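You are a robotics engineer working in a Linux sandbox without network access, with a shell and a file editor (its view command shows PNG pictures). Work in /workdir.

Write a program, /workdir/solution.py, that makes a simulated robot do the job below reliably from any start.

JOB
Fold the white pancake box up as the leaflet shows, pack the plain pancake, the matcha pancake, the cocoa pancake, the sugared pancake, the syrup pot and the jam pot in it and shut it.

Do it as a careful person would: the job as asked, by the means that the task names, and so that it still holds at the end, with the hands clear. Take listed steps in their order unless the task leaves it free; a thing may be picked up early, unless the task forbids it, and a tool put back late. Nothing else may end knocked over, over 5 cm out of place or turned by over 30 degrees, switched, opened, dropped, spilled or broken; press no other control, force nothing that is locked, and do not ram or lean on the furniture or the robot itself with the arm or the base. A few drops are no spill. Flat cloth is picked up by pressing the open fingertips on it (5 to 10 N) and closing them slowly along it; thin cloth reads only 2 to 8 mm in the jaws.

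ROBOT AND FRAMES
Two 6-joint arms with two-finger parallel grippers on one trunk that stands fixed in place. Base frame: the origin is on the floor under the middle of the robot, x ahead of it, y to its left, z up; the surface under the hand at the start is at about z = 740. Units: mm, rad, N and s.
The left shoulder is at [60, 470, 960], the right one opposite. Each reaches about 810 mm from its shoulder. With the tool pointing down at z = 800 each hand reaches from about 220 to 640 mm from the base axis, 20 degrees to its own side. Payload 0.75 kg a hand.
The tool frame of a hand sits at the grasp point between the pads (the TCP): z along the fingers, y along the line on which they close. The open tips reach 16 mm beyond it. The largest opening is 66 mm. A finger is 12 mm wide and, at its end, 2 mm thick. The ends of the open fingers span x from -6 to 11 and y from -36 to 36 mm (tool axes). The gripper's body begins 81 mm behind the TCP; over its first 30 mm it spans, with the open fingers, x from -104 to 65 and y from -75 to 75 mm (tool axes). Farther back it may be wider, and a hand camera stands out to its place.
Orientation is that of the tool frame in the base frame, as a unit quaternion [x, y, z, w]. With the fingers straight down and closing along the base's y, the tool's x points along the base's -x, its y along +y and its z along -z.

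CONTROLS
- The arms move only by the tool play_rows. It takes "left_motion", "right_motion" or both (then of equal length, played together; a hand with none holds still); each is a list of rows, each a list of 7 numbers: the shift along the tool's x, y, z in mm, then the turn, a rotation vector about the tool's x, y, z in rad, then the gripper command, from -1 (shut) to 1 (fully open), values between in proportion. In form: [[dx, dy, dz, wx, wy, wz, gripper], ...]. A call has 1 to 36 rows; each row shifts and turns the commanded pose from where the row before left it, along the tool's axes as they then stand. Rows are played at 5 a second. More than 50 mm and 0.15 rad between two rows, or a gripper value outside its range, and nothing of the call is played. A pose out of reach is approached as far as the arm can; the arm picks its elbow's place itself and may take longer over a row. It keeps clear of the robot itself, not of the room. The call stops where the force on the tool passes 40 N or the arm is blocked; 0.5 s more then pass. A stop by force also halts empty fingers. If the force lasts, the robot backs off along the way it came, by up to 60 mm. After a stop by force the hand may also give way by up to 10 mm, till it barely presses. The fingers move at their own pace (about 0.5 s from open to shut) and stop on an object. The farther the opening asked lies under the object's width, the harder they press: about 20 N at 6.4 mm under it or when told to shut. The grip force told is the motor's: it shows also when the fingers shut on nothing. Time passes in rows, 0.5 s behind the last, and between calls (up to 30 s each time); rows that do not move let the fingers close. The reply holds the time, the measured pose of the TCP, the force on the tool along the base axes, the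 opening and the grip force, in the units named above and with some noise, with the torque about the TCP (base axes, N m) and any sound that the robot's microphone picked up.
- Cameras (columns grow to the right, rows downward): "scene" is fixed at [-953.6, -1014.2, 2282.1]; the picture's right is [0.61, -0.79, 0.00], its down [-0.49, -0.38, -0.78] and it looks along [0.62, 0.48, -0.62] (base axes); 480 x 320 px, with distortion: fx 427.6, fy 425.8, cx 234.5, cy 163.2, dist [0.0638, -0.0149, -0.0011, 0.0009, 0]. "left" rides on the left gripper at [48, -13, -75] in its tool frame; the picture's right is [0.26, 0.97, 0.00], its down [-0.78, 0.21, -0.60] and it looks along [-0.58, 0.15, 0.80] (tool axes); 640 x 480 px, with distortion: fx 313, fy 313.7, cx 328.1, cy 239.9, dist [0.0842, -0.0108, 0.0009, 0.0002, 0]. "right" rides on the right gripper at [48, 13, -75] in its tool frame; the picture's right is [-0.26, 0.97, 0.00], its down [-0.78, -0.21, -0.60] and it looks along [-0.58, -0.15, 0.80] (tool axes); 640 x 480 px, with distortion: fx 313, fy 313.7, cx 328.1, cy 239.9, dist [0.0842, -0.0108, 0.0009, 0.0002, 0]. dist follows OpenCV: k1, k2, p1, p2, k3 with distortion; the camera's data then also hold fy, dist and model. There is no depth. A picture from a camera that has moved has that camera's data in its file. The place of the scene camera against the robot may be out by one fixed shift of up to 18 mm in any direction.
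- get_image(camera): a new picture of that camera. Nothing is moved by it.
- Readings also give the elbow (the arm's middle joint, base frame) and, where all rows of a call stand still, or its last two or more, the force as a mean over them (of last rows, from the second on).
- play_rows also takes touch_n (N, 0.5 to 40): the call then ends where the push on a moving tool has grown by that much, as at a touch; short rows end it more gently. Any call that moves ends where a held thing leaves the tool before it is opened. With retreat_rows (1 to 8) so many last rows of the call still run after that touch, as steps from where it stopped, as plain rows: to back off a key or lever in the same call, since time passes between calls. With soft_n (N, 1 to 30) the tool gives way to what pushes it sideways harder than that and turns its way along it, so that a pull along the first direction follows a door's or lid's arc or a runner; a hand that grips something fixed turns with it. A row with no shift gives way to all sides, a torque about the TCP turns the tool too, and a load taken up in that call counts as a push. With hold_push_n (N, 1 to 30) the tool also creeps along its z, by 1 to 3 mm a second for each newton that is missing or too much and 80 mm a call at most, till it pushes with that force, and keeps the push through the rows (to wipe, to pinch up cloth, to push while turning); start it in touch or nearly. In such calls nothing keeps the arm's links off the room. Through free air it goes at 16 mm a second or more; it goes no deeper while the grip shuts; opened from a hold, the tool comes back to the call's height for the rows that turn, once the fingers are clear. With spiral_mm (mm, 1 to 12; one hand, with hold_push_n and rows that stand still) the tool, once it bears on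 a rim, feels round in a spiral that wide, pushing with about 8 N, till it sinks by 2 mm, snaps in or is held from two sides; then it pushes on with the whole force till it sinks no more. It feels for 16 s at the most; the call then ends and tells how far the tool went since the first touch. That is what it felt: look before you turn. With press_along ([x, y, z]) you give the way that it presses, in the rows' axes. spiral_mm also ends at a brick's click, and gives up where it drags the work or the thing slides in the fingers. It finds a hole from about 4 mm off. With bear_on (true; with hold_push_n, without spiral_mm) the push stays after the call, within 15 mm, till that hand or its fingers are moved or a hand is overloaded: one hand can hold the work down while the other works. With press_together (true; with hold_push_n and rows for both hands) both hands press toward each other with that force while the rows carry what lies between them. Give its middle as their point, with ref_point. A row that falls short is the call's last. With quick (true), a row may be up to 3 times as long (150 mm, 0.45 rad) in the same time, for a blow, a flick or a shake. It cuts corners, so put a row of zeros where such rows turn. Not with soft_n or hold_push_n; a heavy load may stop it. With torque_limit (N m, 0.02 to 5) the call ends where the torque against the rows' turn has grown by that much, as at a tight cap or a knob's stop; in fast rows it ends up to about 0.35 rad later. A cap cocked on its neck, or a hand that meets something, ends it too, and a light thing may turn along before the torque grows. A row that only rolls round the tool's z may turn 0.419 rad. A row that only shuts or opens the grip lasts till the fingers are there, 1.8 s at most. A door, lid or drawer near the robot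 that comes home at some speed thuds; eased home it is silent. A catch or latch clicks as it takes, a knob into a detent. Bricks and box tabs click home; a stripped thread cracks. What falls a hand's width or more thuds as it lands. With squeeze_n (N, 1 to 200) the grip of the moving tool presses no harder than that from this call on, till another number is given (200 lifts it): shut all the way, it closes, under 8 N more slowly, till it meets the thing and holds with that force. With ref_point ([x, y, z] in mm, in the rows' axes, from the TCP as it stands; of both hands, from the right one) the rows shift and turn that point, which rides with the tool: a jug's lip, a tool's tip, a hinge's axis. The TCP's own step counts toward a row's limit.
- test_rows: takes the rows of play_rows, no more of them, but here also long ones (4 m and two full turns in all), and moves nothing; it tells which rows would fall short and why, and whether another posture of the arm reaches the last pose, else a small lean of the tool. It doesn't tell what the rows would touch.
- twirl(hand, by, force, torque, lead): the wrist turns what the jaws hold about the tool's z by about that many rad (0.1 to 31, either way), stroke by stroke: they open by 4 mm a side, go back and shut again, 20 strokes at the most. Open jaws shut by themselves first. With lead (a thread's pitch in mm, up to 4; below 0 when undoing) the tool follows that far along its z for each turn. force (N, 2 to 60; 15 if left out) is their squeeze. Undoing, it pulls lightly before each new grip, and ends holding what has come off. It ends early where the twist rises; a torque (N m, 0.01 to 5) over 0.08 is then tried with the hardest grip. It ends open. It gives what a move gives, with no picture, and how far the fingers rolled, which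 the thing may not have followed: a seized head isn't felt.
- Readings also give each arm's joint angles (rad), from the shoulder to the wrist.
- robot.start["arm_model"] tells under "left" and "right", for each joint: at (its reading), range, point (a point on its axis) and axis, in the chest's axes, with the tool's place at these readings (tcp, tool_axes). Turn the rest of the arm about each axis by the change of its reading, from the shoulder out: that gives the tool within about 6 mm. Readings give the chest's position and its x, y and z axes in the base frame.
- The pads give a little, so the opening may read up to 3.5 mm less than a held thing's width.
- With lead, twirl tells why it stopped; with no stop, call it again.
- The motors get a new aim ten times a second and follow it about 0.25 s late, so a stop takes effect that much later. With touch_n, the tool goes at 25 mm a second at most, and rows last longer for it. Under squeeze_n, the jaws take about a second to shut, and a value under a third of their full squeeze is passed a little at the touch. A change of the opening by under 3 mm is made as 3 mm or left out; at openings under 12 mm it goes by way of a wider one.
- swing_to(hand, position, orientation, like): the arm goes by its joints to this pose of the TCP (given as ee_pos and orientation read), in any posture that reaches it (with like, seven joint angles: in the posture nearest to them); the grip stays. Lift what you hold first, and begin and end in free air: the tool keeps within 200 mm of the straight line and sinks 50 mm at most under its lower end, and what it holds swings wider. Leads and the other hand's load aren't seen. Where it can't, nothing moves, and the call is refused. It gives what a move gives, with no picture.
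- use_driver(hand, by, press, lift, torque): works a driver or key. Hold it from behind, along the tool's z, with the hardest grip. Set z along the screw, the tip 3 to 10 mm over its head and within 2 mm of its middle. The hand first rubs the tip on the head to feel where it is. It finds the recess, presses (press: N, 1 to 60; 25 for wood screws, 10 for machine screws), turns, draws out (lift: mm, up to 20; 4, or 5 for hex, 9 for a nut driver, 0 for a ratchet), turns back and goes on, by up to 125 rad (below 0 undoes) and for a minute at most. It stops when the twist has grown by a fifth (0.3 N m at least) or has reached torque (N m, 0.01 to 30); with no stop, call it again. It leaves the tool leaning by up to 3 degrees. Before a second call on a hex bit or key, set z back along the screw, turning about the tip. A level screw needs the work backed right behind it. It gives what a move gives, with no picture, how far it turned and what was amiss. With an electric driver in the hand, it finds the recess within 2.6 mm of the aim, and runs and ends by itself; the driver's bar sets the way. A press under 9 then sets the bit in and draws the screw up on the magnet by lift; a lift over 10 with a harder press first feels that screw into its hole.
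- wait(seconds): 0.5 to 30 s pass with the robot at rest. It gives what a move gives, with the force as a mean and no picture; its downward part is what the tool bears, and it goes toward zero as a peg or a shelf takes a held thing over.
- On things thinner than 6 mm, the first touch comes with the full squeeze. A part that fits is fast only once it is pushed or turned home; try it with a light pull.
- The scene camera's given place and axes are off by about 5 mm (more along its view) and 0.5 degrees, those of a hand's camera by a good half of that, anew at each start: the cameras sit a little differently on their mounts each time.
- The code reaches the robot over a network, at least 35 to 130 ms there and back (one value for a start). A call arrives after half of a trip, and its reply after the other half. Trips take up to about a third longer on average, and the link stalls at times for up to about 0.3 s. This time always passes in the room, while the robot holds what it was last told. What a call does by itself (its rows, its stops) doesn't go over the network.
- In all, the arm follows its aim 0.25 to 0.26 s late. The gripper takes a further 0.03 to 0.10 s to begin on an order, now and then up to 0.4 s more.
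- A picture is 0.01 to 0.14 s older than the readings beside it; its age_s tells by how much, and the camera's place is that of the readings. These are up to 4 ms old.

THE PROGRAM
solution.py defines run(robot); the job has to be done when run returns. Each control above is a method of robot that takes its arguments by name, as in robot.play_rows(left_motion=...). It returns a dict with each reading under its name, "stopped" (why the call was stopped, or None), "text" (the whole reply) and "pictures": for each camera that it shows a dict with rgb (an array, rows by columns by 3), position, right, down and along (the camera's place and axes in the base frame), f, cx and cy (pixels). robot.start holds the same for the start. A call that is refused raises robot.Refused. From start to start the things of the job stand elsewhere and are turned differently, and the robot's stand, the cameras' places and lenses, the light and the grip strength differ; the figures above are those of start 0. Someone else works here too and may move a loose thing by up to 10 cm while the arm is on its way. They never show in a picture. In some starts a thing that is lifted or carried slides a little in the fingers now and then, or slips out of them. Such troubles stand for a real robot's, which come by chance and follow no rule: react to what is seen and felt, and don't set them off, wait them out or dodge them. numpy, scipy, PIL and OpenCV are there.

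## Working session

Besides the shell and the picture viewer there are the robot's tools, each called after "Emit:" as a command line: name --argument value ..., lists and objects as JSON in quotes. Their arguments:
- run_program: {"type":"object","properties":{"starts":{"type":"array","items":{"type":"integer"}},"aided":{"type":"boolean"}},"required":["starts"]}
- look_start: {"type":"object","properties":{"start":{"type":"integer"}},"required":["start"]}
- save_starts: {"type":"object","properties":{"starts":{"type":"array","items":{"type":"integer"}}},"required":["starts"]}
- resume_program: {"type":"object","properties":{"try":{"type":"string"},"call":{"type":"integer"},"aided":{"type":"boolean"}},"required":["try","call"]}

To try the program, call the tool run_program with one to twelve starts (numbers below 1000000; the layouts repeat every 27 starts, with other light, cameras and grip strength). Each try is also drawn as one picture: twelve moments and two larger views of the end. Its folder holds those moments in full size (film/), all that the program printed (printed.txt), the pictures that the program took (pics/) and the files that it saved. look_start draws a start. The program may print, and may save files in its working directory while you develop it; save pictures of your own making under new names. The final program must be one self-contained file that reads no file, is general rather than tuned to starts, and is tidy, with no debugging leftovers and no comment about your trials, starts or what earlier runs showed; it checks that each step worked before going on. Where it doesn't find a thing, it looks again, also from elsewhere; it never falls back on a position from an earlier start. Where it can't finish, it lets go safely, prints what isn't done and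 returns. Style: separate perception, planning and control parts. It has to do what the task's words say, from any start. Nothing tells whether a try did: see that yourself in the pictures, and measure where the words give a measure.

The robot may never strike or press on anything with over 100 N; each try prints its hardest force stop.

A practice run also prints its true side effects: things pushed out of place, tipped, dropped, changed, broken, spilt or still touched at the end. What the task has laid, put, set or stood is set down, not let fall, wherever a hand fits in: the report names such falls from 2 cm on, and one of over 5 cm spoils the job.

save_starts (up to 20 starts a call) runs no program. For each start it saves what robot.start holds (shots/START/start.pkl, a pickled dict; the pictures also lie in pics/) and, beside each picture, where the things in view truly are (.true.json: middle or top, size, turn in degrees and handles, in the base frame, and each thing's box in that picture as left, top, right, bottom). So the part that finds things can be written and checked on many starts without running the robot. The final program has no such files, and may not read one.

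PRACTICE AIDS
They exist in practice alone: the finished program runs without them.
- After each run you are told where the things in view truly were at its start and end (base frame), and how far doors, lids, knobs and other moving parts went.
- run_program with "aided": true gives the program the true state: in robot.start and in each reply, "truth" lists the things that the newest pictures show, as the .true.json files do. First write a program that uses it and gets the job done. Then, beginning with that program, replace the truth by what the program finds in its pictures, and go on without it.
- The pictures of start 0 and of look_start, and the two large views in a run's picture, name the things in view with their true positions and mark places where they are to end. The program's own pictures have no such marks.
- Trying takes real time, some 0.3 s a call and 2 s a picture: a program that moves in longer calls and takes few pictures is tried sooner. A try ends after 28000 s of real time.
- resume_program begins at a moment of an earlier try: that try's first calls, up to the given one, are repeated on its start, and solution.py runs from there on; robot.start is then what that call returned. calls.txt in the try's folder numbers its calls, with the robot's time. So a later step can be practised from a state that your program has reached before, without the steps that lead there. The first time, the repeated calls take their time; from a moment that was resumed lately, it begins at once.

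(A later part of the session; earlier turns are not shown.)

Emit:
run_program --starts '[36,37,38,39,40,42,44,45,46,47,49,31]' --aided true

```text
start 36: the program ran to its end; ended at 1276 s after 402 calls; force stops 0; side effects: none; picture: runs/075_start36/film.png
truly, at the start (base frame, mm): white pancake box middle [374.0, -129.0, 741.0], turned 161.0 degrees; plain pancake middle [505.0, 226.0, 756.0], turned -85.0 degrees; white pancake box inside top [373.0, -131.0, 743.0], turned 161.0 degrees; matcha pancake middle [497.0, 312.0, 756.0], turned -5.0 degrees; cocoa pancake middle [415.0, 218.0, 756.0], turned 75.0 degrees; sugared pancake middle [407.0, 304.0, 756.0], turned 155.0 degrees; syrup pot middle [325.0, 210.0, 756.0], turned 95.0 degrees; jam pot middle [317.0, 295.0, 756.0], turned 95.0 degrees; white pancake box right front ear middle [288.0, 14.0, 741.0], turned to -0.0 degrees (shut 90.0, open 0.0); white pancake box right side middle [253.0, -87.0, 741.0], turned to 0.0 degrees (shut 90.0, open 0.0); white pancake box front wall middle [410.0, -27.0, 741.0], turned to -0.0 degrees (shut 90.0, open 0.0); white pancake box wall top middle [419.0, 1.0, 741.0], turned to -0.0 degrees (shut 90.0, open 0.0); white pancake box inner wall middle [429.0, 29.0, 741.0], turned to -0.0 degrees (shut 90.0, open 0.0); white pancake box right back ear middle [218.0, -189.0, 741.0], turned to 0.0 degrees (shut 90.0, open 0.0); steel tray middle [409.0, 261.0, 746.0], turned 95.0 degrees; white pancake box back wall middle [338.0, -231.0, 741.0], turned to -0.0 degrees (shut 90.0, open 0.0)
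truly, at the end (base frame, mm): white pancake box middle [348.0, -16.0, 741.0], turned -180.0 degrees; white pancake box wall top middle [348.0, 62.0, 795.0], turned to 85.5 degrees (shut 90.0, open 0.0); white pancake box lid middle [348.0, -24.0, 793.0], turned to 93.1 degrees (shut 90.0, open 0.0); white pancake box lid flap middle [348.0, 54.0, 770.0], turned to 86.6 degrees (shut 90.0, open 0.0); white pancake box right front ear middle [276.0, 62.0, 768.0], turned to 89.6 degrees (shut 90.0, open 0.0); white pancake box inner wall middle [348.0, 58.0, 769.0], turned to 93.7 degrees (shut 90.0, open 0.0); white pancake box front wall middle [348.0, 65.0, 768.0], turned to 89.5 degrees (shut 90.0, open 0.0); white pancake box right lid wing middle [251.0, -21.0, 773.0], turned to 88.5 degrees (shut 90.0, open 0.0); white pancake box right side middle [247.0, -17.0, 768.0], turned to 89.5 degrees (shut 90.0, open 0.0); white pancake box left lid wing middle [446.0, -20.0, 773.0], turned to 88.0 degrees (shut 90.0, open 0.0); white pancake box back wall middle [349.0, -99.0, 768.0], turned to 87.7 degrees (shut 90.0, open 0.0); white pancake box left side middle [450.0, -16.0, 768.0], turned to 89.6 degrees (shut 90.0, open 0.0); steel tray middle [409.0, 261.0, 746.0], turned 95.0 degrees; leaflet middle [700.0, -108.0, 873.0], turned -81.0 degrees
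truly, parts that move: white pancake box right front ear turns from 90 (shut) to 0 (open) degrees: -0 at the start, -41.6 to 148.2 on the way, 89.6 at the end; white pancake box right side turns from 90 (shut) to 0 (open) degrees: 0 at the start, 0 to 150 on the way, 89.5 at the end; white pancake box front wall turns from 90 (shut) to 0 (open) degrees: -0 at the start, -0 to 90.7 on the way, 89.5 at the end; white pancake box wall top turns from 90 (shut) to 0 (open) degrees: -0 at the start, -0 to 88 on the way, 85.5 at the end; white pancake box inner wall turns from 90 (shut) to 0 (open) degrees: -0 at the start, -0 to 109.7 on the way, 93.7 at the end; white pancake box right back ear turns from 90 (shut) to 0 (open) degrees: 0 at the start, -41.5 to 149.7 on the way, 89.5 at the end; white pancake box back wall turns from 90 (shut) to 0 (open) degrees: -0 at the start, -0.2 to 90.5 on the way, 87.7 at the end; white pancake box left side turns from 90 (shut) to 0 (open) degrees: 0 at the start, 0 to 154.8 on the way, 89.6 at the end

start 37: the program ran to its end; ended at 1289 s after 412 calls; force stops 0; side effects: none; picture: runs/075_start37/film.png
truly, at the start (base frame, mm): white pancake box middle [447.0, -142.0, 741.0], turned -164.0 degrees; plain pancake middle [289.0, 283.0, 756.0], turned 109.0 degrees; white pancake box inside top [448.0, -144.0, 743.0], turned -164.0 degrees; matcha pancake middle [317.0, 201.0, 756.0], turned -171.0 degrees; cocoa pancake middle [374.0, 311.0, 756.0], turned -91.0 degrees; sugared pancake middle [402.0, 230.0, 756.0], turned -11.0 degrees; syrup pot middle [460.0, 340.0, 756.0], turned -71.0 degrees; jam pot middle [487.0, 259.0, 756.0], turned -71.0 degrees; white pancake box inner wall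 middle [402.0, 19.0, 741.0], turned to -0.0 degrees (shut 90.0, open 0.0); white pancake box wall top middle [410.0, -9.0, 741.0], turned to -0.0 degrees (shut 90.0, open 0.0); steel tray middle [390.0, 271.0, 746.0], turned -71.0 degrees; white pancake box front wall middle [418.0, -38.0, 741.0], turned to -0.0 degrees (shut 90.0, open 0.0); white pancake box right front ear middle [295.0, -73.0, 741.0], turned to -0.0 degrees (shut 90.0, open 0.0); white pancake box right side middle [324.0, -177.0, 741.0], turned to 0.0 degrees (shut 90.0, open 0.0); white pancake box left front ear middle [542.0, -4.0, 741.0], turned to -0.0 degrees (shut 90.0, open 0.0); white pancake box left side middle [571.0, -108.0, 741.0], turned to 0.0 degrees (shut 90.0, open 0.0)
truly, at the end (base frame, mm): white pancake box middle [359.0, -20.0, 741.0], turned -179.0 degrees; white pancake box wall top middle [357.0, 58.0, 795.0], turned to 86.6 degrees (shut 90.0, open 0.0); white pancake box lid middle [359.0, -25.0, 791.0], turned to 92.3 degrees (shut 90.0, open 0.0); white pancake box right front ear middle [285.0, 56.0, 768.0], turned to 89.6 degrees (shut 90.0, open 0.0); white pancake box inner wall middle [357.0, 55.0, 769.0], turned to 92.6 degrees (shut 90.0, open 0.0); white pancake box front wall middle [357.0, 62.0, 768.0], turned to 89.5 degrees (shut 90.0, open 0.0); white pancake box lid flap middle [357.0, 51.0, 766.0], turned to 87.9 degrees (shut 90.0, open 0.0); white pancake box right lid wing middle [261.0, -25.0, 771.0], turned to 88.1 degrees (shut 90.0, open 0.0); white pancake box right side middle [257.0, -23.0, 768.0], turned to 89.9 degrees (shut 90.0, open 0.0); white pancake box back wall middle [361.0, -102.0, 768.0], turned to 90.2 degrees (shut 90.0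, open 0.0); white pancake box left lid wing middle [457.0, -20.0, 771.0], turned to 88.1 degrees (shut 90.0, open 0.0); white pancake box left side middle [460.0, -18.0, 768.0], turned to 89.9 degrees (shut 90.0, open 0.0); steel tray middle [390.0, 271.0, 746.0], turned -71.0 degrees
truly, parts that move: white pancake box inner wall turns from 90 (shut) to 0 (open) degrees: -0 at the start, -0 to 109.4 on the way, 92.6 at the end; white pancake box wall top turns from 90 (shut) to 0 (open) degrees: -0 at the start, -0 to 96.1 on the way, 86.6 at the end; white pancake box front wall turns from 90 (shut) to 0 (open) degrees: -0 at the start, -0 to 90.8 on the way, 89.5 at the end; white pancake box right front ear turns from 90 (shut) to 0 (open) degrees: -0 at the start, -35.9 to 149.9 on the way, 89.6 at the end; white pancake box right side turns from 90 (shut) to 0 (open) degrees: 0 at the start, 0 to 148.6 on the way, 89.9 at the end; white pancake box left front ear turns from 90 (shut) to 0 (open) degrees: -0 at the start, -49.8 to 149 on the way, 89.6 at the end; white pancake box left side turns from 90 (shut) to 0 (open) degrees: 0 at the start, 0 to 152.2 on the way, 89.9 at the end; white pancake box right back ear turns from 90 (shut) to 0 (open) degrees: 0 at the start, -35.9 to 149.9 on the way, 89.7 at the end

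start 38: the program ran to its end; ended at 1223 s after 384 calls; force stops 0; side effects: none; picture: runs/075_start38/film.png
truly, at the start (base frame, mm): white pancake box middle [336.0, -52.0, 741.0], turned -174.0 degrees; plain pancake middle [633.0, 194.0, 756.0], turned -102.0 degrees; white pancake box inside top [337.0, -54.0, 743.0], turned -174.0 degrees; matcha pancake middle [651.0, 278.0, 756.0], turned -22.0 degrees; cocoa pancake middle [545.0, 212.0, 756.0], turned 58.0 degrees; sugared pancake middle [562.0, 296.0, 756.0], turned 138.0 degrees; syrup pot middle [457.0, 230.0, 756.0], turned 78.0 degrees; jam pot middle [474.0, 314.0, 756.0], turned 78.0 degrees; white pancake box front wall middle [325.0, 56.0, 741.0], turned to -0.0 degrees (shut 90.0, open 0.0); white pancake box wall top middle [322.0, 85.0, 741.0], turned to -0.0 degrees (shut 90.0, open 0.0); white pancake box right side middle [209.0, -66.0, 741.0], turned to -0.0 degrees (shut 90.0, open 0.0); white pancake box right front ear middle [198.0, 41.0, 741.0], turned to -0.0 degrees (shut 90.0, open 0.0); white pancake box inner wall middle [318.0, 115.0, 741.0], turned to -0.0 degrees (shut 90.0, open 0.0); steel tray middle [552.0, 254.0, 746.0], turned 78.0 degrees; white pancake box back wall middle [348.0, -160.0, 741.0], turned to -0.0 degrees (shut 90.0, open 0.0); white pancake box left side middle [464.0, -38.0, 741.0], turned to 0.0 degrees (shut 90.0, open 0.0)
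truly, at the end (base frame, mm): white pancake box middle [354.0, -13.0, 741.0], turned -180.0 degrees; white pancake box wall top middle [353.0, 66.0, 795.0], turned to 88.2 degrees (shut 90.0, open 0.0); white pancake box lid middle [354.0, -17.0, 791.0], turned to 92.0 degrees (shut 90.0, open 0.0); white pancake box right front ear middle [281.0, 65.0, 768.0], turned to 89.6 degrees (shut 90.0, open 0.0); white pancake box inner wall middle [353.0, 62.0, 769.0], turned to 91.0 degrees (shut 90.0, open 0.0); white pancake box front wall middle [353.0, 69.0, 768.0], turned to 89.5 degrees (shut 90.0, open 0.0); white pancake box lid flap middle [353.0, 59.0, 766.0], turned to 88.2 degrees (shut 90.0, open 0.0); white pancake box right lid wing middle [256.0, -15.0, 771.0], turned to 88.0 degrees (shut 90.0, open 0.0); white pancake box right side middle [252.0, -13.0, 768.0], turned to 89.6 degrees (shut 90.0, open 0.0); white pancake box right back ear middle [282.0, -91.0, 768.0], turned to 91.1 degrees (shut 90.0, open 0.0); white pancake box left lid wing middle [451.0, -15.0, 771.0], turned to 88.1 degrees (shut 90.0, open 0.0); white pancake box back wall middle [354.0, -94.0, 768.0], turned to 90.4 degrees (shut 90.0, open 0.0); white pancake box left side middle [455.0, -12.0, 768.0], turned to 90.0 degrees (shut 90.0, open 0.0); steel tray middle [552.0, 254.0, 746.0], turned 78.0 degrees; leaflet middle [720.0, -116.0, 873.0], turned -94.0 degrees
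truly, parts that move: white pancake box front wall turns from 90 (shut) to 0 (open) degrees: -0 at the start, -0 to 90.5 on the way, 89.5 at the end; white pancake box wall top turns from 90 (shut) to 0 (open) degrees: -0 at the start, -0 to 98 on the way, 88.2 at the end; white pancake box right side turns from 90 (shut) to 0 (open) degrees: -0 at the start, -0 to 147.9 on the way, 89.6 at the end; white pancake box right front ear turns from 90 (shut) to 0 (open) degrees: -0 at the start, -32.9 to 147.9 on the way, 89.6 at the end; white pancake box inner wall turns from 90 (shut) to 0 (open) degrees: -0 at the start, -0 to 109.5 on the way, 91 at the end; white pancake box back wall turns from 90 (shut) to 0 (open) degrees: -0 at the start, -0.5 to 90.5 on the way, 90.4 at the end; white pancake box left side turns from 90 (shut) to 0 (open) degrees: 0 at the start, 0 to 152.7 on the way, 90 at the end; white pancake box left front ear turns from 90 (shut) to 0 (open) degrees: -0 at the start, -51.6 to 151 on the way, 89.6 at the end

start 39: the program ran to its end; ended at 1251 s after 389 calls; force stops 0; side effects: none; picture: runs/075_start39/film.png
truly, at the start (base frame, mm): white pancake box middle [351.0, -54.0, 741.0], turned -161.0 degrees; plain pancake middle [463.0, 261.0, 756.0], turned -108.0 degrees; white pancake box inside top [351.0, -56.0, 743.0], turned -161.0 degrees; matcha pancake middle [489.0, 343.0, 756.0], turned -28.0 degrees; cocoa pancake middle [377.0, 288.0, 756.0], turned 52.0 degrees; sugared pancake middle [403.0, 370.0, 756.0], turned 132.0 degrees; syrup pot middle [291.0, 315.0, 756.0], turned 72.0 degrees; jam pot middle [318.0, 397.0, 756.0], turned 72.0 degrees; white pancake box front wall middle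 [315.0, 48.0, 741.0], turned to -0.0 degrees (shut 90.0, open 0.0); white pancake box wall top middle [306.0, 76.0, 741.0], turned to -0.0 degrees (shut 90.0, open 0.0); white pancake box inner wall middle [296.0, 104.0, 741.0], turned to -0.0 degrees (shut 90.0, open 0.0); white pancake box right front ear middle [195.0, 5.0, 741.0], turned to -0.0 degrees (shut 90.0, open 0.0); white pancake box right side middle [230.0, -96.0, 741.0], turned to 0.0 degrees (shut 90.0, open 0.0); white pancake box left front ear middle [437.0, 89.0, 741.0], turned to -0.0 degrees (shut 90.0, open 0.0); white pancake box left side middle [472.0, -12.0, 741.0], turned to 0.0 degrees (shut 90.0, open 0.0); white pancake box back wall middle [386.0, -157.0, 741.0], turned to -0.0 degrees (shut 90.0, open 0.0)
truly, at the end (base frame, mm): white pancake box wall top middle [354.0, 56.0, 795.0], turned to 86.4 degrees (shut 90.0, open 0.0); white pancake box lid middle [357.0, -28.0, 791.0], turned to 92.4 degrees (shut 90.0, open 0.0); white pancake box right front ear middle [282.0, 54.0, 768.0], turned to 89.6 degrees (shut 90.0, open 0.0); white pancake box inner wall middle [354.0, 52.0, 769.0], turned to 92.8 degrees (shut 90.0, open 0.0); white pancake box front wall middle [354.0, 59.0, 768.0], turned to 89.5 degrees (shut 90.0, open 0.0); white pancake box lid flap middle [355.0, 49.0, 766.0], turned to 87.8 degrees (shut 90.0, open 0.0); white pancake box right lid wing middle [259.0, -28.0, 771.0], turned to 88.1 degrees (shut 90.0, open 0.0); white pancake box right side middle [255.0, -25.0, 768.0], turned to 89.9 degrees (shut 90.0, open 0.0); white pancake box left lid wing middle [454.0, -23.0, 771.0], turned to 88.1 degrees (shut 90.0, open 0.0); white pancake box back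 wall middle [359.0, -104.0, 768.0], turned to 90.1 degrees (shut 90.0, open 0.0); white pancake box left side middle [458.0, -20.0, 768.0], turned to 89.8 degrees (shut 90.0, open 0.0); steel tray middle [388.0, 330.0, 746.0], turned 72.0 degrees; leaflet middle [696.0, -84.0, 873.0], turned -76.0 degrees
truly, parts that move: white pancake box front wall turns from 90 (shut) to 0 (open) degrees: -0 at the start, -0 to 91.6 on the way, 89.5 at the end; white pancake box wall top turns from 90 (shut) to 0 (open) degrees: -0 at the start, -0 to 95.4 on the way, 86.4 at the end; white pancake box inner wall turns from 90 (shut) to 0 (open) degrees: -0 at the start, -0 to 109.3 on the way, 92.8 at the end; white pancake box right front ear turns from 90 (shut) to 0 (open) degrees: -0 at the start, -48.9 to 149.6 on the way, 89.6 at the end; white pancake box right side turns from 90 (shut) to 0 (open) degrees: 0 at the start, 0 to 151.9 on the way, 89.9 at the end; white pancake box left front ear turns from 90 (shut) to 0 (open) degrees: -0 at the start, -28.4 to 150.3 on the way, 89.6 at the end; white pancake box left side turns from 90 (shut) to 0 (open) degrees: 0 at the start, 0 to 147 on the way, 89.8 at the end; white pancake box back wall turns from 90 (shut) to 0 (open) degrees: -0 at the start, -0.2 to 90.5 on the way, 90.1 at the end

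start 40: the program ran to its end; ended at 1279 s after 409 calls; force stops 0; side effects: none; picture: runs/075_start40/film.png
truly, at the start (base frame, mm): white pancake box middle [469.0, -175.0, 741.0], turned 167.0 degrees; plain pancake middle [312.0, 196.0, 756.0], turned 158.0 degrees; white pancake box inside top [469.0, -177.0, 743.0], turned 167.0 degrees; matcha pancake middle [392.0, 164.0, 756.0], turned -122.0 degrees; cocoa pancake middle [346.0, 280.0, 756.0], turned -42.0 degrees; sugared pancake middle [426.0, 247.0, 756.0], turned 38.0 degrees; syrup pot middle [380.0, 363.0, 756.0], turned -22.0 degrees; jam pot middle [459.0, 331.0, 756.0], turned -22.0 degrees; white pancake box right front ear middle [369.0, -41.0, 741.0], turned to -0.0 degrees (shut 90.0, open 0.0); white pancake box right side middle [344.0, -145.0, 741.0], turned to 0.0 degrees (shut 90.0, open 0.0); white pancake box front wall middle [494.0, -70.0, 741.0], turned to -0.0 degrees (shut 90.0, open 0.0); white pancake box wall top middle [501.0, -40.0, 741.0], turned to -0.0 degrees (shut 90.0, open 0.0); white pancake box inner wall middle [508.0, -12.0, 741.0], turned to -0.0 degrees (shut 90.0, open 0.0); white pancake box right back ear middle [320.0, -250.0, 741.0], turned to 0.0 degrees (shut 90.0, open 0.0); steel tray middle [386.0, 265.0, 746.0], turned -22.0 degrees; white pancake box back wall middle [444.0, -280.0, 741.0], turned to -0.0 degrees (shut 90.0, open 0.0)
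truly, at the end (base frame, mm): white pancake box middle [359.0, -20.0, 741.0], turned 179.0 degrees; white pancake box wall top middle [361.0, 59.0, 795.0], turned to 84.5 degrees (shut 90.0, open 0.0); white pancake box lid middle [359.0, -27.0, 795.0], turned to 91.7 degrees (shut 90.0, open 0.0); white pancake box lid flap middle [360.0, 51.0, 774.0], turned to 87.9 degrees (shut 90.0, open 0.0); white pancake box right front ear middle [288.0, 60.0, 768.0], turned to 89.6 degrees (shut 90.0, open 0.0); white pancake box inner wall middle [360.0, 55.0, 769.0], turned to 94.7 degrees (shut 90.0, open 0.0); white pancake box front wall middle [361.0, 62.0, 768.0], turned to 89.5 degrees (shut 90.0, open 0.0); white pancake box right lid wing middle [262.0, -22.0, 775.0], turned to 88.5 degrees (shut 90.0, open 0.0); white pancake box right side middle [258.0, -18.0, 768.0], turned to 89.5 degrees (shut 90.0, open 0.0); white pancake box right back ear middle [286.0, -97.0, 768.0], turned to 89.5 degrees (shut 90.0, open 0.0); white pancake box left lid wing middle [457.0, -25.0, 775.0], turned to 88.0 degrees (shut 90.0, open 0.0); white pancake box back wall middle [358.0, -102.0, 768.0], turned to 87.5 degrees (shut 90.0, open 0.0); white pancake box left side middle [461.0, -21.0, 768.0], turned to 89.5 degrees (shut 90.0, open 0.0); steel tray middle [387.0, 265.0, 746.0], turned -22.0 degrees
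truly, parts that move: white pancake box right front ear turns from 90 (shut) to 0 (open) degrees: -0 at the start, -43.8 to 149.9 on the way, 89.6 at the end; white pancake box right side turns from 90 (shut) to 0 (open) degrees: 0 at the start, 0 to 150.5 on the way, 89.5 at the end; white pancake box front wall turns from 90 (shut) to 0 (open) degrees: -0 at the start, -0 to 90.5 on the way, 89.5 at the end; white pancake box wall top turns from 90 (shut) to 0 (open) degrees: -0 at the start, -0 to 86.1 on the way, 84.5 at the end; white pancake box inner wall turns from 90 (shut) to 0 (open) degrees: -0 at the start, -0 to 110.5 on the way, 94.7 at the end; white pancake box right back ear turns from 90 (shut) to 0 (open) degrees: 0 at the start, -43.8 to 151.2 on the way, 89.5 at the end; white pancake box back wall turns from 90 (shut) to 0 (open) degrees: -0 at the start, -0.3 to 90.5 on the way, 87.5 at the end; white pancake box lid turns from 90 (shut) to 0 (open) degrees: 0 at the start, -0.5 to 92 on the way, 91.7 at the end

start 42: the program ran to its end; ended at 1236 s after 406 calls; force stops 0; side effects: none; picture: runs/075_start42/film.png
truly, at the start (base frame, mm): white pancake box middle [338.0, -91.0, 741.0], turned -162.0 degrees; plain pancake middle [561.0, 329.0, 756.0], turned -62.0 degrees; white pancake box inside top [338.0, -93.0, 743.0], turned -162.0 degrees; matcha pancake middle [520.0, 405.0, 756.0], turned 18.0 degrees; cocoa pancake middle [482.0, 287.0, 756.0], turned 98.0 degrees; sugared pancake middle [441.0, 362.0, 756.0], turned 178.0 degrees; syrup pot middle [403.0, 244.0, 756.0], turned 118.0 degrees; jam pot middle [362.0, 319.0, 756.0], turned 118.0 degrees; white pancake box front wall middle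 [304.0, 12.0, 741.0], turned to -0.0 degrees (shut 90.0, open 0.0); white pancake box wall top middle [295.0, 40.0, 741.0], turned to -0.0 degrees (shut 90.0, open 0.0); white pancake box left front ear middle [426.0, 51.0, 741.0], turned to -0.0 degrees (shut 90.0, open 0.0); white pancake box inner wall middle [285.0, 68.0, 741.0], turned to -0.0 degrees (shut 90.0, open 0.0); white pancake box left side middle [459.0, -51.0, 741.0], turned to 0.0 degrees (shut 90.0, open 0.0); white pancake box right front ear middle [182.0, -29.0, 741.0], turned to -0.0 degrees (shut 90.0, open 0.0); white pancake box right side middle [216.0, -131.0, 741.0], turned to -0.0 degrees (shut 90.0, open 0.0); white pancake box back wall middle [371.0, -194.0, 741.0], turned to -0.0 degrees (shut 90.0, open 0.0)
truly, at the end (base frame, mm): white pancake box wall top middle [360.0, 59.0, 795.0], turned to 87.5 degrees (shut 90.0, open 0.0); white pancake box lid middle [360.0, -24.0, 791.0], turned to 92.5 degrees (shut 90.0, open 0.0); white pancake box right front ear middle [288.0, 59.0, 768.0], turned to 89.6 degrees (shut 90.0, open 0.0); white pancake box inner wall middle [360.0, 55.0, 769.0], turned to 91.7 degrees (shut 90.0, open 0.0); white pancake box front wall middle [360.0, 62.0, 768.0], turned to 89.5 degrees (shut 90.0, open 0.0); white pancake box lid flap middle [360.0, 52.0, 766.0], turned to 87.7 degrees (shut 90.0, open 0.0); white pancake box right lid wing middle [263.0, -22.0, 771.0], turned to 88.1 degrees (shut 90.0, open 0.0); white pancake box right side middle [259.0, -20.0, 768.0], turned to 89.9 degrees (shut 90.0, open 0.0); white pancake box left lid wing middle [458.0, -22.0, 771.0], turned to 88.1 degrees (shut 90.0, open 0.0); white pancake box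 back wall middle [360.0, -101.0, 768.0], turned to 90.0 degrees (shut 90.0, open 0.0); white pancake box left side middle [462.0, -19.0, 768.0], turned to 89.9 degrees (shut 90.0, open 0.0); steel tray middle [460.0, 324.0, 746.0], turned 118.0 degrees; leaflet middle [713.0, -103.0, 873.0], turned -83.0 degrees
truly, parts that move: white pancake box front wall turns from 90 (shut) to 0 (open) degrees: -0 at the start, -0 to 90.5 on the way, 89.5 at the end; white pancake box wall top turns from 90 (shut) to 0 (open) degrees: -0 at the start, -0 to 97.7 on the way, 87.5 at the end; white pancake box left front ear turns from 90 (shut) to 0 (open) degrees: -0 at the start, -35 to 148.7 on the way, 89.6 at the end; white pancake box inner wall turns from 90 (shut) to 0 (open) degrees: -0 at the start, -0 to 109 on the way, 91.7 at the end; white pancake box left side turns from 90 (shut) to 0 (open) degrees: 0 at the start, 0 to 148.4 on the way, 89.9 at the end; white pancake box right front ear turns from 90 (shut) to 0 (open) degrees: -0 at the start, -36.4 to 147.9 on the way, 89.6 at the end; white pancake box right side turns from 90 (shut) to 0 (open) degrees: -0 at the start, -0 to 148.7 on the way, 89.9 at the end; white pancake box back wall turns from 90 (shut) to 0 (open) degrees: -0 at the start, -0.1 to 90.5 on the way, 90 at the end

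start 44: the program ran to its end; ended at 1366 s after 435 calls; force stops 0; side effects: none; picture: runs/075_start44/film.png
truly, at the start (base frame, mm): white pancake box middle [412.0, -64.0, 741.0], turned -153.0 degrees; plain pancake middle [425.0, 403.0, 756.0], turned 2.0 degrees; white pancake box inside top [412.0, -65.0, 743.0], turned -153.0 degrees; matcha pancake middle [339.0, 400.0, 756.0], turned 82.0 degrees; cocoa pancake middle [428.0, 313.0, 756.0], turned 162.0 degrees; sugared pancake middle [342.0, 310.0, 756.0], turned -118.0 degrees; syrup pot middle [431.0, 223.0, 756.0], turned -178.0 degrees; jam pot middle [345.0, 220.0, 756.0], turned -178.0 degrees; white pancake box right front ear middle [249.0, -26.0, 741.0], turned to -0.0 degrees (shut 90.0, open 0.0); white pancake box front wall middle [362.0, 33.0, 741.0], turned to -0.0 degrees (shut 90.0, open 0.0); white pancake box wall top middle [349.0, 59.0, 741.0], turned to -0.0 degrees (shut 90.0, open 0.0); white pancake box inner wall middle [335.0, 85.0, 741.0], turned to -0.0 degrees (shut 90.0, open 0.0); white pancake box right side middle [298.0, -122.0, 741.0], turned to 0.0 degrees (shut 90.0, open 0.0); white pancake box left front ear middle [476.0, 91.0, 741.0], turned to -0.0 degrees (shut 90.0, open 0.0); white pancake box right back ear middle [347.0, -218.0, 741.0], turned to 0.0 degrees (shut 90.0, open 0.0); steel tray middle [385.0, 310.0, 746.0], turned -178.0 degrees
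truly, at the end (base frame, mm): white pancake box middle [361.0, -20.0, 741.0], turned -180.0 degrees; white pancake box wall top middle [361.0, 59.0, 795.0], turned to 86.5 degrees (shut 90.0, open 0.0); white pancake box lid middle [361.0, -25.0, 791.0], turned to 92.2 degrees (shut 90.0, open 0.0); white pancake box right front ear middle [288.0, 58.0, 768.0], turned to 89.6 degrees (shut 90.0, open 0.0); white pancake box inner wall middle [361.0, 55.0, 769.0], turned to 92.7 degrees (shut 90.0, open 0.0); white pancake box front wall middle [361.0, 62.0, 768.0], turned to 89.5 degrees (shut 90.0, open 0.0); white pancake box lid flap middle [361.0, 51.0, 766.0], turned to 88.0 degrees (shut 90.0, open 0.0); white pancake box right lid wing middle [263.0, -23.0, 771.0], turned to 88.0 degrees (shut 90.0, open 0.0); white pancake box right side middle [259.0, -21.0, 768.0], turned to 89.6 degrees (shut 90.0, open 0.0); white pancake box right back ear middle [289.0, -98.0, 768.0], turned to 91.5 degrees (shut 90.0, open 0.0); white pancake box left lid wing middle [459.0, -22.0, 771.0], turned to 88.1 degrees (shut 90.0, open 0.0); white pancake box back wall middle [361.0, -102.0, 768.0], turned to 90.2 degrees (shut 90.0, open 0.0); white pancake box left side middle [463.0, -20.0, 768.0], turned to 89.8 degrees (shut 90.0, open 0.0); steel tray middle [385.0, 310.0, 746.0], turned -178.0 degrees
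truly, parts that move: white pancake box right front ear turns from 90 (shut) to 0 (open) degrees: -0 at the start, -45.5 to 149 on the way, 89.6 at the end; white pancake box front wall turns from 90 (shut) to 0 (open) degrees: -0 at the start, -0 to 90.8 on the way, 89.5 at the end; white pancake box wall top turns from 90 (shut) to 0 (open) degrees: -0 at the start, -0.1 to 96.1 on the way, 86.5 at the end; white pancake box inner wall turns from 90 (shut) to 0 (open) degrees: -0 at the start, -0 to 109.4 on the way, 92.7 at the end; white pancake box right side turns from 90 (shut) to 0 (open) degrees: 0 at the start, 0 to 151 on the way, 89.6 at the end; white pancake box left front ear turns from 90 (shut) to 0 (open) degrees: -0 at the start, -29.4 to 150.8 on the way, 89.6 at the end; white pancake box right back ear turns from 90 (shut) to 0 (open) degrees: 0 at the start, -45.4 to 152 on the way, 91.5 at the end; white pancake box back wall turns from 90 (shut) to 0 (open) degrees: -0 at the start, -0.1 to 90.5 on the way, 90.2 at the end

start 45: the program ran to its end; ended at 1242 s after 397 calls; force stops 0; side effects: none; picture: runs/075_start45/film.png
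truly, at the start (base frame, mm): white pancake box middle [346.0, -86.0, 741.0], turned 169.0 degrees; plain pancake middle [587.0, 189.0, 756.0], turned -122.0 degrees; white pancake box inside top [346.0, -88.0, 743.0], turned 169.0 degrees; matcha pancake middle [633.0, 262.0, 756.0], turned -42.0 degrees; cocoa pancake middle [511.0, 237.0, 756.0], turned 38.0 degrees; sugared pancake middle [557.0, 310.0, 756.0], turned 118.0 degrees; syrup pot middle [435.0, 286.0, 756.0], turned 58.0 degrees; jam pot middle [481.0, 358.0, 756.0], turned 58.0 degrees; steel tray middle [532.0, 275.0, 746.0], turned 58.0 degrees; white pancake box right front ear middle [241.0, 44.0, 741.0], turned to -0.0 degrees (shut 90.0, open 0.0); white pancake box right side middle [220.0, -62.0, 741.0], turned to -0.0 degrees (shut 90.0, open 0.0); white pancake box front wall middle [367.0, 20.0, 741.0], turned to -0.0 degrees (shut 90.0, open 0.0); white pancake box wall top middle [373.0, 49.0, 741.0], turned to -0.0 degrees (shut 90.0, open 0.0); white pancake box inner wall middle [378.0, 78.0, 741.0], turned to -0.0 degrees (shut 90.0, open 0.0); white pancake box right back ear middle [200.0, -167.0, 741.0], turned to 0.0 degrees (shut 90.0, open 0.0); white pancake box back wall middle [325.0, -192.0, 741.0], turned to -0.0 degrees (shut 90.0, open 0.0)
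truly, at the end (base frame, mm): white pancake box middle [351.0, -22.0, 741.0], turned -180.0 degrees; white pancake box wall top middle [351.0, 57.0, 795.0], turned to 84.3 degrees (shut 90.0, open 0.0); white pancake box lid middle [351.0, -29.0, 794.0], turned to 92.9 degrees (shut 90.0, open 0.0); white pancake box lid flap middle [351.0, 48.0, 771.0], turned to 86.9 degrees (shut 90.0, open 0.0); white pancake box right front ear middle [278.0, 56.0, 768.0], turned to 89.6 degrees (shut 90.0, open 0.0); white pancake box inner wall middle [351.0, 53.0, 769.0], turned to 94.9 degrees (shut 90.0, open 0.0); white pancake box front wall middle [351.0, 60.0, 768.0], turned to 89.5 degrees (shut 90.0, open 0.0); white pancake box right lid wing middle [253.0, -26.0, 773.0], turned to 88.3 degrees (shut 90.0, open 0.0); white pancake box right side middle [249.0, -22.0, 768.0], turned to 89.5 degrees (shut 90.0, open 0.0); white pancake box right back ear middle [279.0, -101.0, 768.0], turned to 89.5 degrees (shut 90.0, open 0.0); white pancake box left lid wing middle [449.0, -26.0, 773.0], turned to 88.0 degrees (shut 90.0, open 0.0); white pancake box back wall middle [351.0, -105.0, 768.0], turned to 87.6 degrees (shut 90.0, open 0.0); white pancake box left side middle [453.0, -22.0, 768.0], turned to 89.5 degrees (shut 90.0, open 0.0); steel tray middle [532.0, 275.0, 746.0], turned 58.0 degrees
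truly, parts that move: white pancake box right front ear turns from 90 (shut) to 0 (open) degrees: -0 at the start, -49.8 to 150.9 on the way, 89.6 at the end; white pancake box right side turns from 90 (shut) to 0 (open) degrees: -0 at the start, -0 to 152.2 on the way, 89.5 at the end; white pancake box front wall turns from 90 (shut) to 0 (open) degrees: -0 at the start, -0 to 90.5 on the way, 89.5 at the end; white pancake box wall top turns from 90 (shut) to 0 (open) degrees: -0 at the start, -0 to 86.2 on the way, 84.3 at the end; white pancake box inner wall turns from 90 (shut) to 0 (open) degrees: -0 at the start, -0 to 109.5 on the way, 94.9 at the end; white pancake box right back ear turns from 90 (shut) to 0 (open) degrees: 0 at the start, -49.8 to 152.7 on the way, 89.5 at the end; white pancake box back wall turns from 90 (shut) to 0 (open) degrees: -0 at the start, -0.3 to 90.5 on the way, 87.6 at the end; white pancake box left front ear turns from 90 (shut) to 0 (open) degrees: -0 at the start, -30.2 to 150.2 on the way, 89.6 at the end

start 46: the program ran to its end; ended at 382 s after 137 calls; force stops 0; side effects: pancake box is still touched; picture: runs/075_start46/film.png
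truly, at the start (base frame, mm): white pancake box middle [352.0, -153.0, 741.0], turned -178.0 degrees; plain pancake middle [489.0, 287.0, 756.0], turned -65.0 degrees; white pancake box inside top [352.0, -154.0, 743.0], turned -178.0 degrees; matcha pancake middle [453.0, 365.0, 756.0], turned 15.0 degrees; cocoa pancake middle [408.0, 249.0, 756.0], turned 95.0 degrees; sugared pancake middle [372.0, 327.0, 756.0], turned 175.0 degrees; syrup pot middle [326.0, 211.0, 756.0], turned 115.0 degrees; jam pot middle [290.0, 289.0, 756.0], turned 115.0 degrees; steel tray middle [388.0, 287.0, 746.0], turned 115.0 degrees; white pancake box wall top middle [346.0, -15.0, 741.0], turned to -0.0 degrees (shut 90.0, open 0.0); white pancake box front wall middle [348.0, -45.0, 741.0], turned to -0.0 degrees (shut 90.0, open 0.0); white pancake box inner wall middle [345.0, 15.0, 741.0], turned to -0.0 degrees (shut 90.0, open 0.0); white pancake box right front ear middle [220.0, -51.0, 741.0], turned to -0.0 degrees (shut 90.0, open 0.0); white pancake box right side middle [224.0, -158.0, 741.0], turned to 0.0 degrees (shut 90.0, open 0.0); white pancake box left front ear middle [475.0, -40.0, 741.0], turned to -0.0 degrees (shut 90.0, open 0.0); white pancake box left side middle [480.0, -147.0, 741.0], turned to 0.0 degrees (shut 90.0, open 0.0)
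truly, at the end (base frame, mm): white pancake box middle [380.0, -126.0, 741.0], turned 180.0 degrees; plain pancake middle [489.0, 287.0, 756.0], turned -65.0 degrees; white pancake box inside top [380.0, -128.0, 743.0], turned 180.0 degrees; matcha pancake middle [453.0, 365.0, 756.0], turned 15.0 degrees; cocoa pancake middle [408.0, 249.0, 756.0], turned 95.0 degrees; sugared pancake middle [372.0, 327.0, 756.0], turned 175.0 degrees; syrup pot middle [326.0, 211.0, 756.0], turned 115.0 degrees; jam pot middle [290.0, 289.0, 756.0], turned 115.0 degrees; white pancake box right side middle [252.0, -126.0, 742.0], turned to 0.1 degrees (shut 90.0, open 0.0); white pancake box front wall middle [380.0, -18.0, 742.0], turned to 0.0 degrees (shut 90.0, open 0.0); white pancake box right back ear middle [252.0, -234.0, 742.0], turned to 0.1 degrees (shut 90.0, open 0.0); white pancake box wall top middle [380.0, 12.0, 742.0], turned to -0.0 degrees (shut 90.0, open 0.0); white pancake box left side middle [483.0, -126.0, 768.0], turned to 87.6 degrees (shut 90.0, open 0.0); white pancake box right front ear middle [252.0, -19.0, 742.0], turned to 0.0 degrees (shut 90.0, open 0.0); white pancake box inner wall middle [380.0, 41.0, 742.0], turned to -0.0 degrees (shut 90.0, open 0.0); white pancake box back wall middle [380.0, -235.0, 741.0], turned to 0.0 degrees (shut 90.0, open 0.0)
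truly, parts that move: white pancake box wall top turns from 90 (shut) to 0 (open) degrees: -0 at the start, -0 to -0 on the way, -0 at the end; white pancake box front wall turns from 90 (shut) to 0 (open) degrees: -0 at the start, -0 to -0 on the way, 0 at the end; white pancake box inner wall turns from 90 (shut) to 0 (open) degrees: -0 at the start, -0 to -0 on the way, -0 at the end; white pancake box right front ear turns from 90 (shut) to 0 (open) degrees: -0 at the start, -0 to -0 on the way, 0 at the end; white pancake box right side turns from 90 (shut) to 0 (open) degrees: 0 at the start, 0 to 0.1 on the way, 0.1 at the end; white pancake box left front ear turns from 90 (shut) to 0 (open) degrees: -0 at the start, -29 to -0 on the way, -13.5 at the end; white pancake box left side turns from 90 (shut) to 0 (open) degrees: 0 at the start, 0 to 147.1 on the way, 87.6 at the end; white pancake box back wall turns from 90 (shut) to 0 (open) degrees: -0 at the start, -0 to 0.1 on the way, 0 at the end

start 47: the program ran to its end; ended at 1177 s after 369 calls; force stops 0; side effects: none; picture: runs/075_start47/film.png
truly, at the start (base frame, mm): white pancake box middle [389.0, -113.0, 741.0], turned -157.0 degrees; plain pancake middle [380.0, 215.0, 756.0], turned -173.0 degrees; white pancake box inside top [390.0, -115.0, 743.0], turned -157.0 degrees; matcha pancake middle [466.0, 225.0, 756.0], turned -93.0 degrees; cocoa pancake middle [370.0, 305.0, 756.0], turned -13.0 degrees; sugared pancake middle [455.0, 315.0, 756.0], turned 67.0 degrees; syrup pot middle [360.0, 394.0, 756.0], turned 7.0 degrees; jam pot middle [445.0, 404.0, 756.0], turned 7.0 degrees; white pancake box front wall middle [346.0, -14.0, 741.0], turned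 to -0.0 degrees (shut 90.0, open 0.0); white pancake box wall top middle [335.0, 14.0, 741.0], turned to -0.0 degrees (shut 90.0, open 0.0); white pancake box right front ear middle [229.0, -65.0, 741.0], turned to -0.0 degrees (shut 90.0, open 0.0); white pancake box inner wall middle [323.0, 41.0, 741.0], turned to -0.0 degrees (shut 90.0, open 0.0); white pancake box right side middle [272.0, -164.0, 741.0], turned to 0.0 degrees (shut 90.0, open 0.0); white pancake box left front ear middle [464.0, 36.0, 741.0], turned to -0.0 degrees (shut 90.0, open 0.0); white pancake box left side middle [507.0, -62.0, 741.0], turned to 0.0 degrees (shut 90.0, open 0.0); white pancake box back wall middle [432.0, -212.0, 741.0], turned to -0.0 degrees (shut 90.0, open 0.0)
truly, at the end (base frame, mm): white pancake box middle [363.0, -13.0, 741.0], turned -179.0 degrees; white pancake box wall top middle [362.0, 66.0, 795.0], turned to 86.3 degrees (shut 90.0, open 0.0); white pancake box lid middle [364.0, -18.0, 791.0], turned to 92.6 degrees (shut 90.0, open 0.0); white pancake box right front ear middle [290.0, 65.0, 768.0], turned to 89.6 degrees (shut 90.0, open 0.0); white pancake box inner wall middle [362.0, 62.0, 769.0], turned to 92.9 degrees (shut 90.0, open 0.0); white pancake box front wall middle [362.0, 69.0, 768.0], turned to 89.5 degrees (shut 90.0, open 0.0); white pancake box lid flap middle [362.0, 59.0, 766.0], turned to 87.5 degrees (shut 90.0, open 0.0); white pancake box right lid wing middle [266.0, -17.0, 771.0], turned to 88.1 degrees (shut 90.0, open 0.0); white pancake box right side middle [262.0, -14.0, 768.0], turned to 89.6 degrees (shut 90.0, open 0.0); white pancake box right back ear middle [293.0, -91.0, 768.0], turned to 92.0 degrees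 (shut 90.0, open 0.0); white pancake box left lid wing middle [461.0, -13.0, 771.0], turned to 88.1 degrees (shut 90.0, open 0.0); white pancake box back wall middle [365.0, -94.0, 768.0], turned to 89.9 degrees (shut 90.0, open 0.0); white pancake box left side middle [465.0, -11.0, 768.0], turned to 89.9 degrees (shut 90.0, open 0.0); steel tray middle [412.0, 312.0, 746.0], turned 7.0 degrees; leaflet middle [676.0, -41.0, 873.0], turned -79.0 degrees
truly, parts that move: white pancake box front wall turns from 90 (shut) to 0 (open) degrees: -0 at the start, -0 to 90.9 on the way, 89.5 at the end; white pancake box wall top turns from 90 (shut) to 0 (open) degrees: -0 at the start, -0 to 96 on the way, 86.3 at the end; white pancake box right front ear turns from 90 (shut) to 0 (open) degrees: -0 at the start, -42.8 to 149.1 on the way, 89.6 at the end; white pancake box inner wall turns from 90 (shut) to 0 (open) degrees: -0 at the start, -0 to 109.2 on the way, 92.9 at the end; white pancake box right side turns from 90 (shut) to 0 (open) degrees: 0 at the start, 0 to 150.3 on the way, 89.6 at the end; white pancake box left front ear turns from 90 (shut) to 0 (open) degrees: -0 at the start, -34.7 to 147.5 on the way, 89.6 at the end; white pancake box left side turns from 90 (shut) to 0 (open) degrees: 0 at the start, 0 to 148.3 on the way, 89.9 at the end; white pancake box back wall turns from 90 (shut) to 0 (open) degrees: -0 at the start, -0.1 to 90.5 on the way, 89.9 at the end

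start 49: the program ran to its end; ended at 1187 s after 392 calls; force stops 0; side effects: none; picture: runs/075_start49/film.png
truly, at the start (base frame, mm): white pancake box middle [333.0, -94.0, 741.0], turned -177.0 degrees; plain pancake middle [465.0, 242.0, 756.0], turned 134.0 degrees; white pancake box inside top [333.0, -96.0, 743.0], turned -177.0 degrees; matcha pancake middle [525.0, 181.0, 756.0], turned -146.0 degrees; cocoa pancake middle [529.0, 305.0, 756.0], turned -66.0 degrees; sugared pancake middle [589.0, 243.0, 756.0], turned 14.0 degrees; syrup pot middle [594.0, 368.0, 756.0], turned -46.0 degrees; jam pot middle [654.0, 306.0, 756.0], turned -46.0 degrees; white pancake box front wall middle [328.0, 14.0, 741.0], turned to -0.0 degrees (shut 90.0, open 0.0); white pancake box wall top middle [326.0, 44.0, 741.0], turned to -0.0 degrees (shut 90.0, open 0.0); white pancake box left side middle [461.0, -88.0, 741.0], turned to 0.0 degrees (shut 90.0, open 0.0); white pancake box inner wall middle [325.0, 73.0, 741.0], turned to -0.0 degrees (shut 90.0, open 0.0); white pancake box left front ear middle [455.0, 19.0, 741.0], turned to -0.0 degrees (shut 90.0, open 0.0); white pancake box right side middle [205.0, -100.0, 741.0], turned to -0.0 degrees (shut 90.0, open 0.0); white pancake box back wall middle [338.0, -202.0, 741.0], turned to -0.0 degrees (shut 90.0, open 0.0); white pancake box right front ear middle [200.0, 7.0, 741.0], turned to -0.0 degrees (shut 90.0, open 0.0)
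truly, at the end (base frame, mm): white pancake box middle [356.0, -22.0, 741.0], turned 180.0 degrees; white pancake box wall top middle [357.0, 56.0, 795.0], turned to 84.7 degrees (shut 90.0, open 0.0); white pancake box lid middle [356.0, -30.0, 794.0], turned to 92.5 degrees (shut 90.0, open 0.0); white pancake box lid flap middle [357.0, 48.0, 772.0], turned to 87.2 degrees (shut 90.0, open 0.0); white pancake box right front ear middle [284.0, 56.0, 768.0], turned to 89.6 degrees (shut 90.0, open 0.0); white pancake box inner wall middle [357.0, 52.0, 769.0], turned to 94.5 degrees (shut 90.0, open 0.0); white pancake box front wall middle [357.0, 59.0, 768.0], turned to 89.5 degrees (shut 90.0, open 0.0); white pancake box right lid wing middle [259.0, -26.0, 774.0], turned to 88.4 degrees (shut 90.0, open 0.0); white pancake box right side middle [255.0, -22.0, 768.0], turned to 89.5 degrees (shut 90.0, open 0.0); white pancake box right back ear middle [283.0, -101.0, 768.0], turned to 89.5 degrees (shut 90.0, open 0.0); white pancake box left lid wing middle [454.0, -27.0, 774.0], turned to 88.0 degrees (shut 90.0, open 0.0); white pancake box back wall middle [356.0, -105.0, 768.0], turned to 87.6 degrees (shut 90.0, open 0.0); white pancake box left side middle [458.0, -23.0, 768.0], turned to 89.6 degrees (shut 90.0, open 0.0); steel tray middle [561.0, 276.0, 746.0], turned -46.0 degrees
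truly, parts that move: white pancake box front wall turns from 90 (shut) to 0 (open) degrees: -0 at the start, -0 to 91.3 on the way, 89.5 at the end; white pancake box wall top turns from 90 (shut) to 0 (open) degrees: -0 at the start, -0 to 86.6 on the way, 84.7 at the end; white pancake box left side turns from 90 (shut) to 0 (open) degrees: 0 at the start, 0 to 146.9 on the way, 89.6 at the end; white pancake box inner wall turns from 90 (shut) to 0 (open) degrees: -0 at the start, -0 to 109.8 on the way, 94.5 at the end; white pancake box left front ear turns from 90 (shut) to 0 (open) degrees: -0 at the start, -28.1 to 150.5 on the way, 89.6 at the end; white pancake box right side turns from 90 (shut) to 0 (open) degrees: -0 at the start, -0 to 149.1 on the way, 89.5 at the end; white pancake box back wall turns from 90 (shut) to 0 (open) degrees: -0 at the start, -0.4 to 90.5 on the way, 87.6 at the end; white pancake box right front ear turns from 90 (shut) to 0 (open) degrees: -0 at the start, -38.1 to 149.8 on the way, 89.6 at the end

start 31: the program ran to its end; ended at 1219 s after 395 calls; force stops 0; side effects: none; picture: runs/075_start31/film.png
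truly, at the start (base frame, mm): white pancake box middle [426.0, -184.0, 741.0], turned -177.0 degrees; plain pancake middle [546.0, 158.0, 756.0], turned -90.0 degrees; white pancake box inside top [426.0, -185.0, 743.0], turned -177.0 degrees; matcha pancake middle [546.0, 244.0, 756.0], turned -10.0 degrees; cocoa pancake middle [456.0, 158.0, 756.0], turned 70.0 degrees; sugared pancake middle [456.0, 244.0, 756.0], turned 150.0 degrees; syrup pot middle [366.0, 158.0, 756.0], turned 90.0 degrees; jam pot middle [366.0, 244.0, 756.0], turned 90.0 degrees; steel tray middle [454.0, 201.0, 746.0], turned 90.0 degrees; white pancake box wall top middle [417.0, -46.0, 741.0], turned to -0.0 degrees (shut 90.0, open 0.0); white pancake box inner wall middle [416.0, -16.0, 741.0], turned to -0.0 degrees (shut 90.0, open 0.0); white pancake box right front ear middle [291.0, -84.0, 741.0], turned to -0.0 degrees (shut 90.0, open 0.0); white pancake box front wall middle [419.0, -75.0, 741.0], turned to -0.0 degrees (shut 90.0, open 0.0); white pancake box right side middle [298.0, -191.0, 741.0], turned to 0.0 degrees (shut 90.0, open 0.0); white pancake box left front ear middle [547.0, -69.0, 741.0], turned to -0.0 degrees (shut 90.0, open 0.0); white pancake box left side middle [554.0, -176.0, 741.0], turned to 0.0 degrees (shut 90.0, open 0.0)
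truly, at the end (base frame, mm): white pancake box middle [350.0, -22.0, 741.0], turned -179.0 degrees; white pancake box wall top middle [349.0, 57.0, 795.0], turned to 83.1 degrees (shut 90.0, open 0.0); white pancake box lid middle [350.0, -27.0, 791.0], turned to 92.9 degrees (shut 90.0, open 0.0); white pancake box right front ear middle [276.0, 55.0, 768.0], turned to 89.6 degrees (shut 90.0, open 0.0); white pancake box inner wall middle [349.0, 53.0, 769.0], turned to 96.0 degrees (shut 90.0, open 0.0); white pancake box front wall middle [349.0, 60.0, 768.0], turned to 89.5 degrees (shut 90.0, open 0.0); white pancake box lid flap middle [349.0, 49.0, 766.0], turned to 87.2 degrees (shut 90.0, open 0.0); white pancake box right lid wing middle [253.0, -26.0, 771.0], turned to 88.4 degrees (shut 90.0, open 0.0); white pancake box right side middle [249.0, -24.0, 768.0], turned to 89.6 degrees (shut 90.0, open 0.0); white pancake box right back ear middle [279.0, -101.0, 768.0], turned to 90.9 degrees (shut 90.0, open 0.0); white pancake box left lid wing middle [448.0, -23.0, 771.0], turned to 88.1 degrees (shut 90.0, open 0.0); white pancake box back wall middle [352.0, -103.0, 768.0], turned to 89.6 degrees (shut 90.0, open 0.0); white pancake box left side middle [452.0, -19.0, 768.0], turned to 89.6 degrees (shut 90.0, open 0.0); steel tray middle [454.0, 201.0, 746.0], turned 90.0 degrees
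truly, parts that move: white pancake box wall top turns from 90 (shut) to 0 (open) degrees: -0 at the start, -0 to 84.8 on the way, 83.1 at the end; white pancake box inner wall turns from 90 (shut) to 0 (open) degrees: -0 at the start, -0 to 110.4 on the way, 96 at the end; white pancake box right front ear turns from 90 (shut) to 0 (open) degrees: -0 at the start, -31.1 to 149.9 on the way, 89.6 at the end; white pancake box front wall turns from 90 (shut) to 0 (open) degrees: -0 at the start, -0 to 90.5 on the way, 89.5 at the end; white pancake box right side turns from 90 (shut) to 0 (open) degrees: 0 at the start, 0 to 147.5 on the way, 89.6 at the end; white pancake box left front ear turns from 90 (shut) to 0 (open) degrees: -0 at the start, -58.1 to 149.5 on the way, 89.6 at the end; white pancake box left side turns from 90 (shut) to 0 (open) degrees: 0 at the start, 0 to 154.6 on the way, 89.6 at the end; white pancake box right back ear turns from 90 (shut) to 0 (open) degrees: 0 at the start, -31 to 149.6 on the way, 90.9 at the end
```

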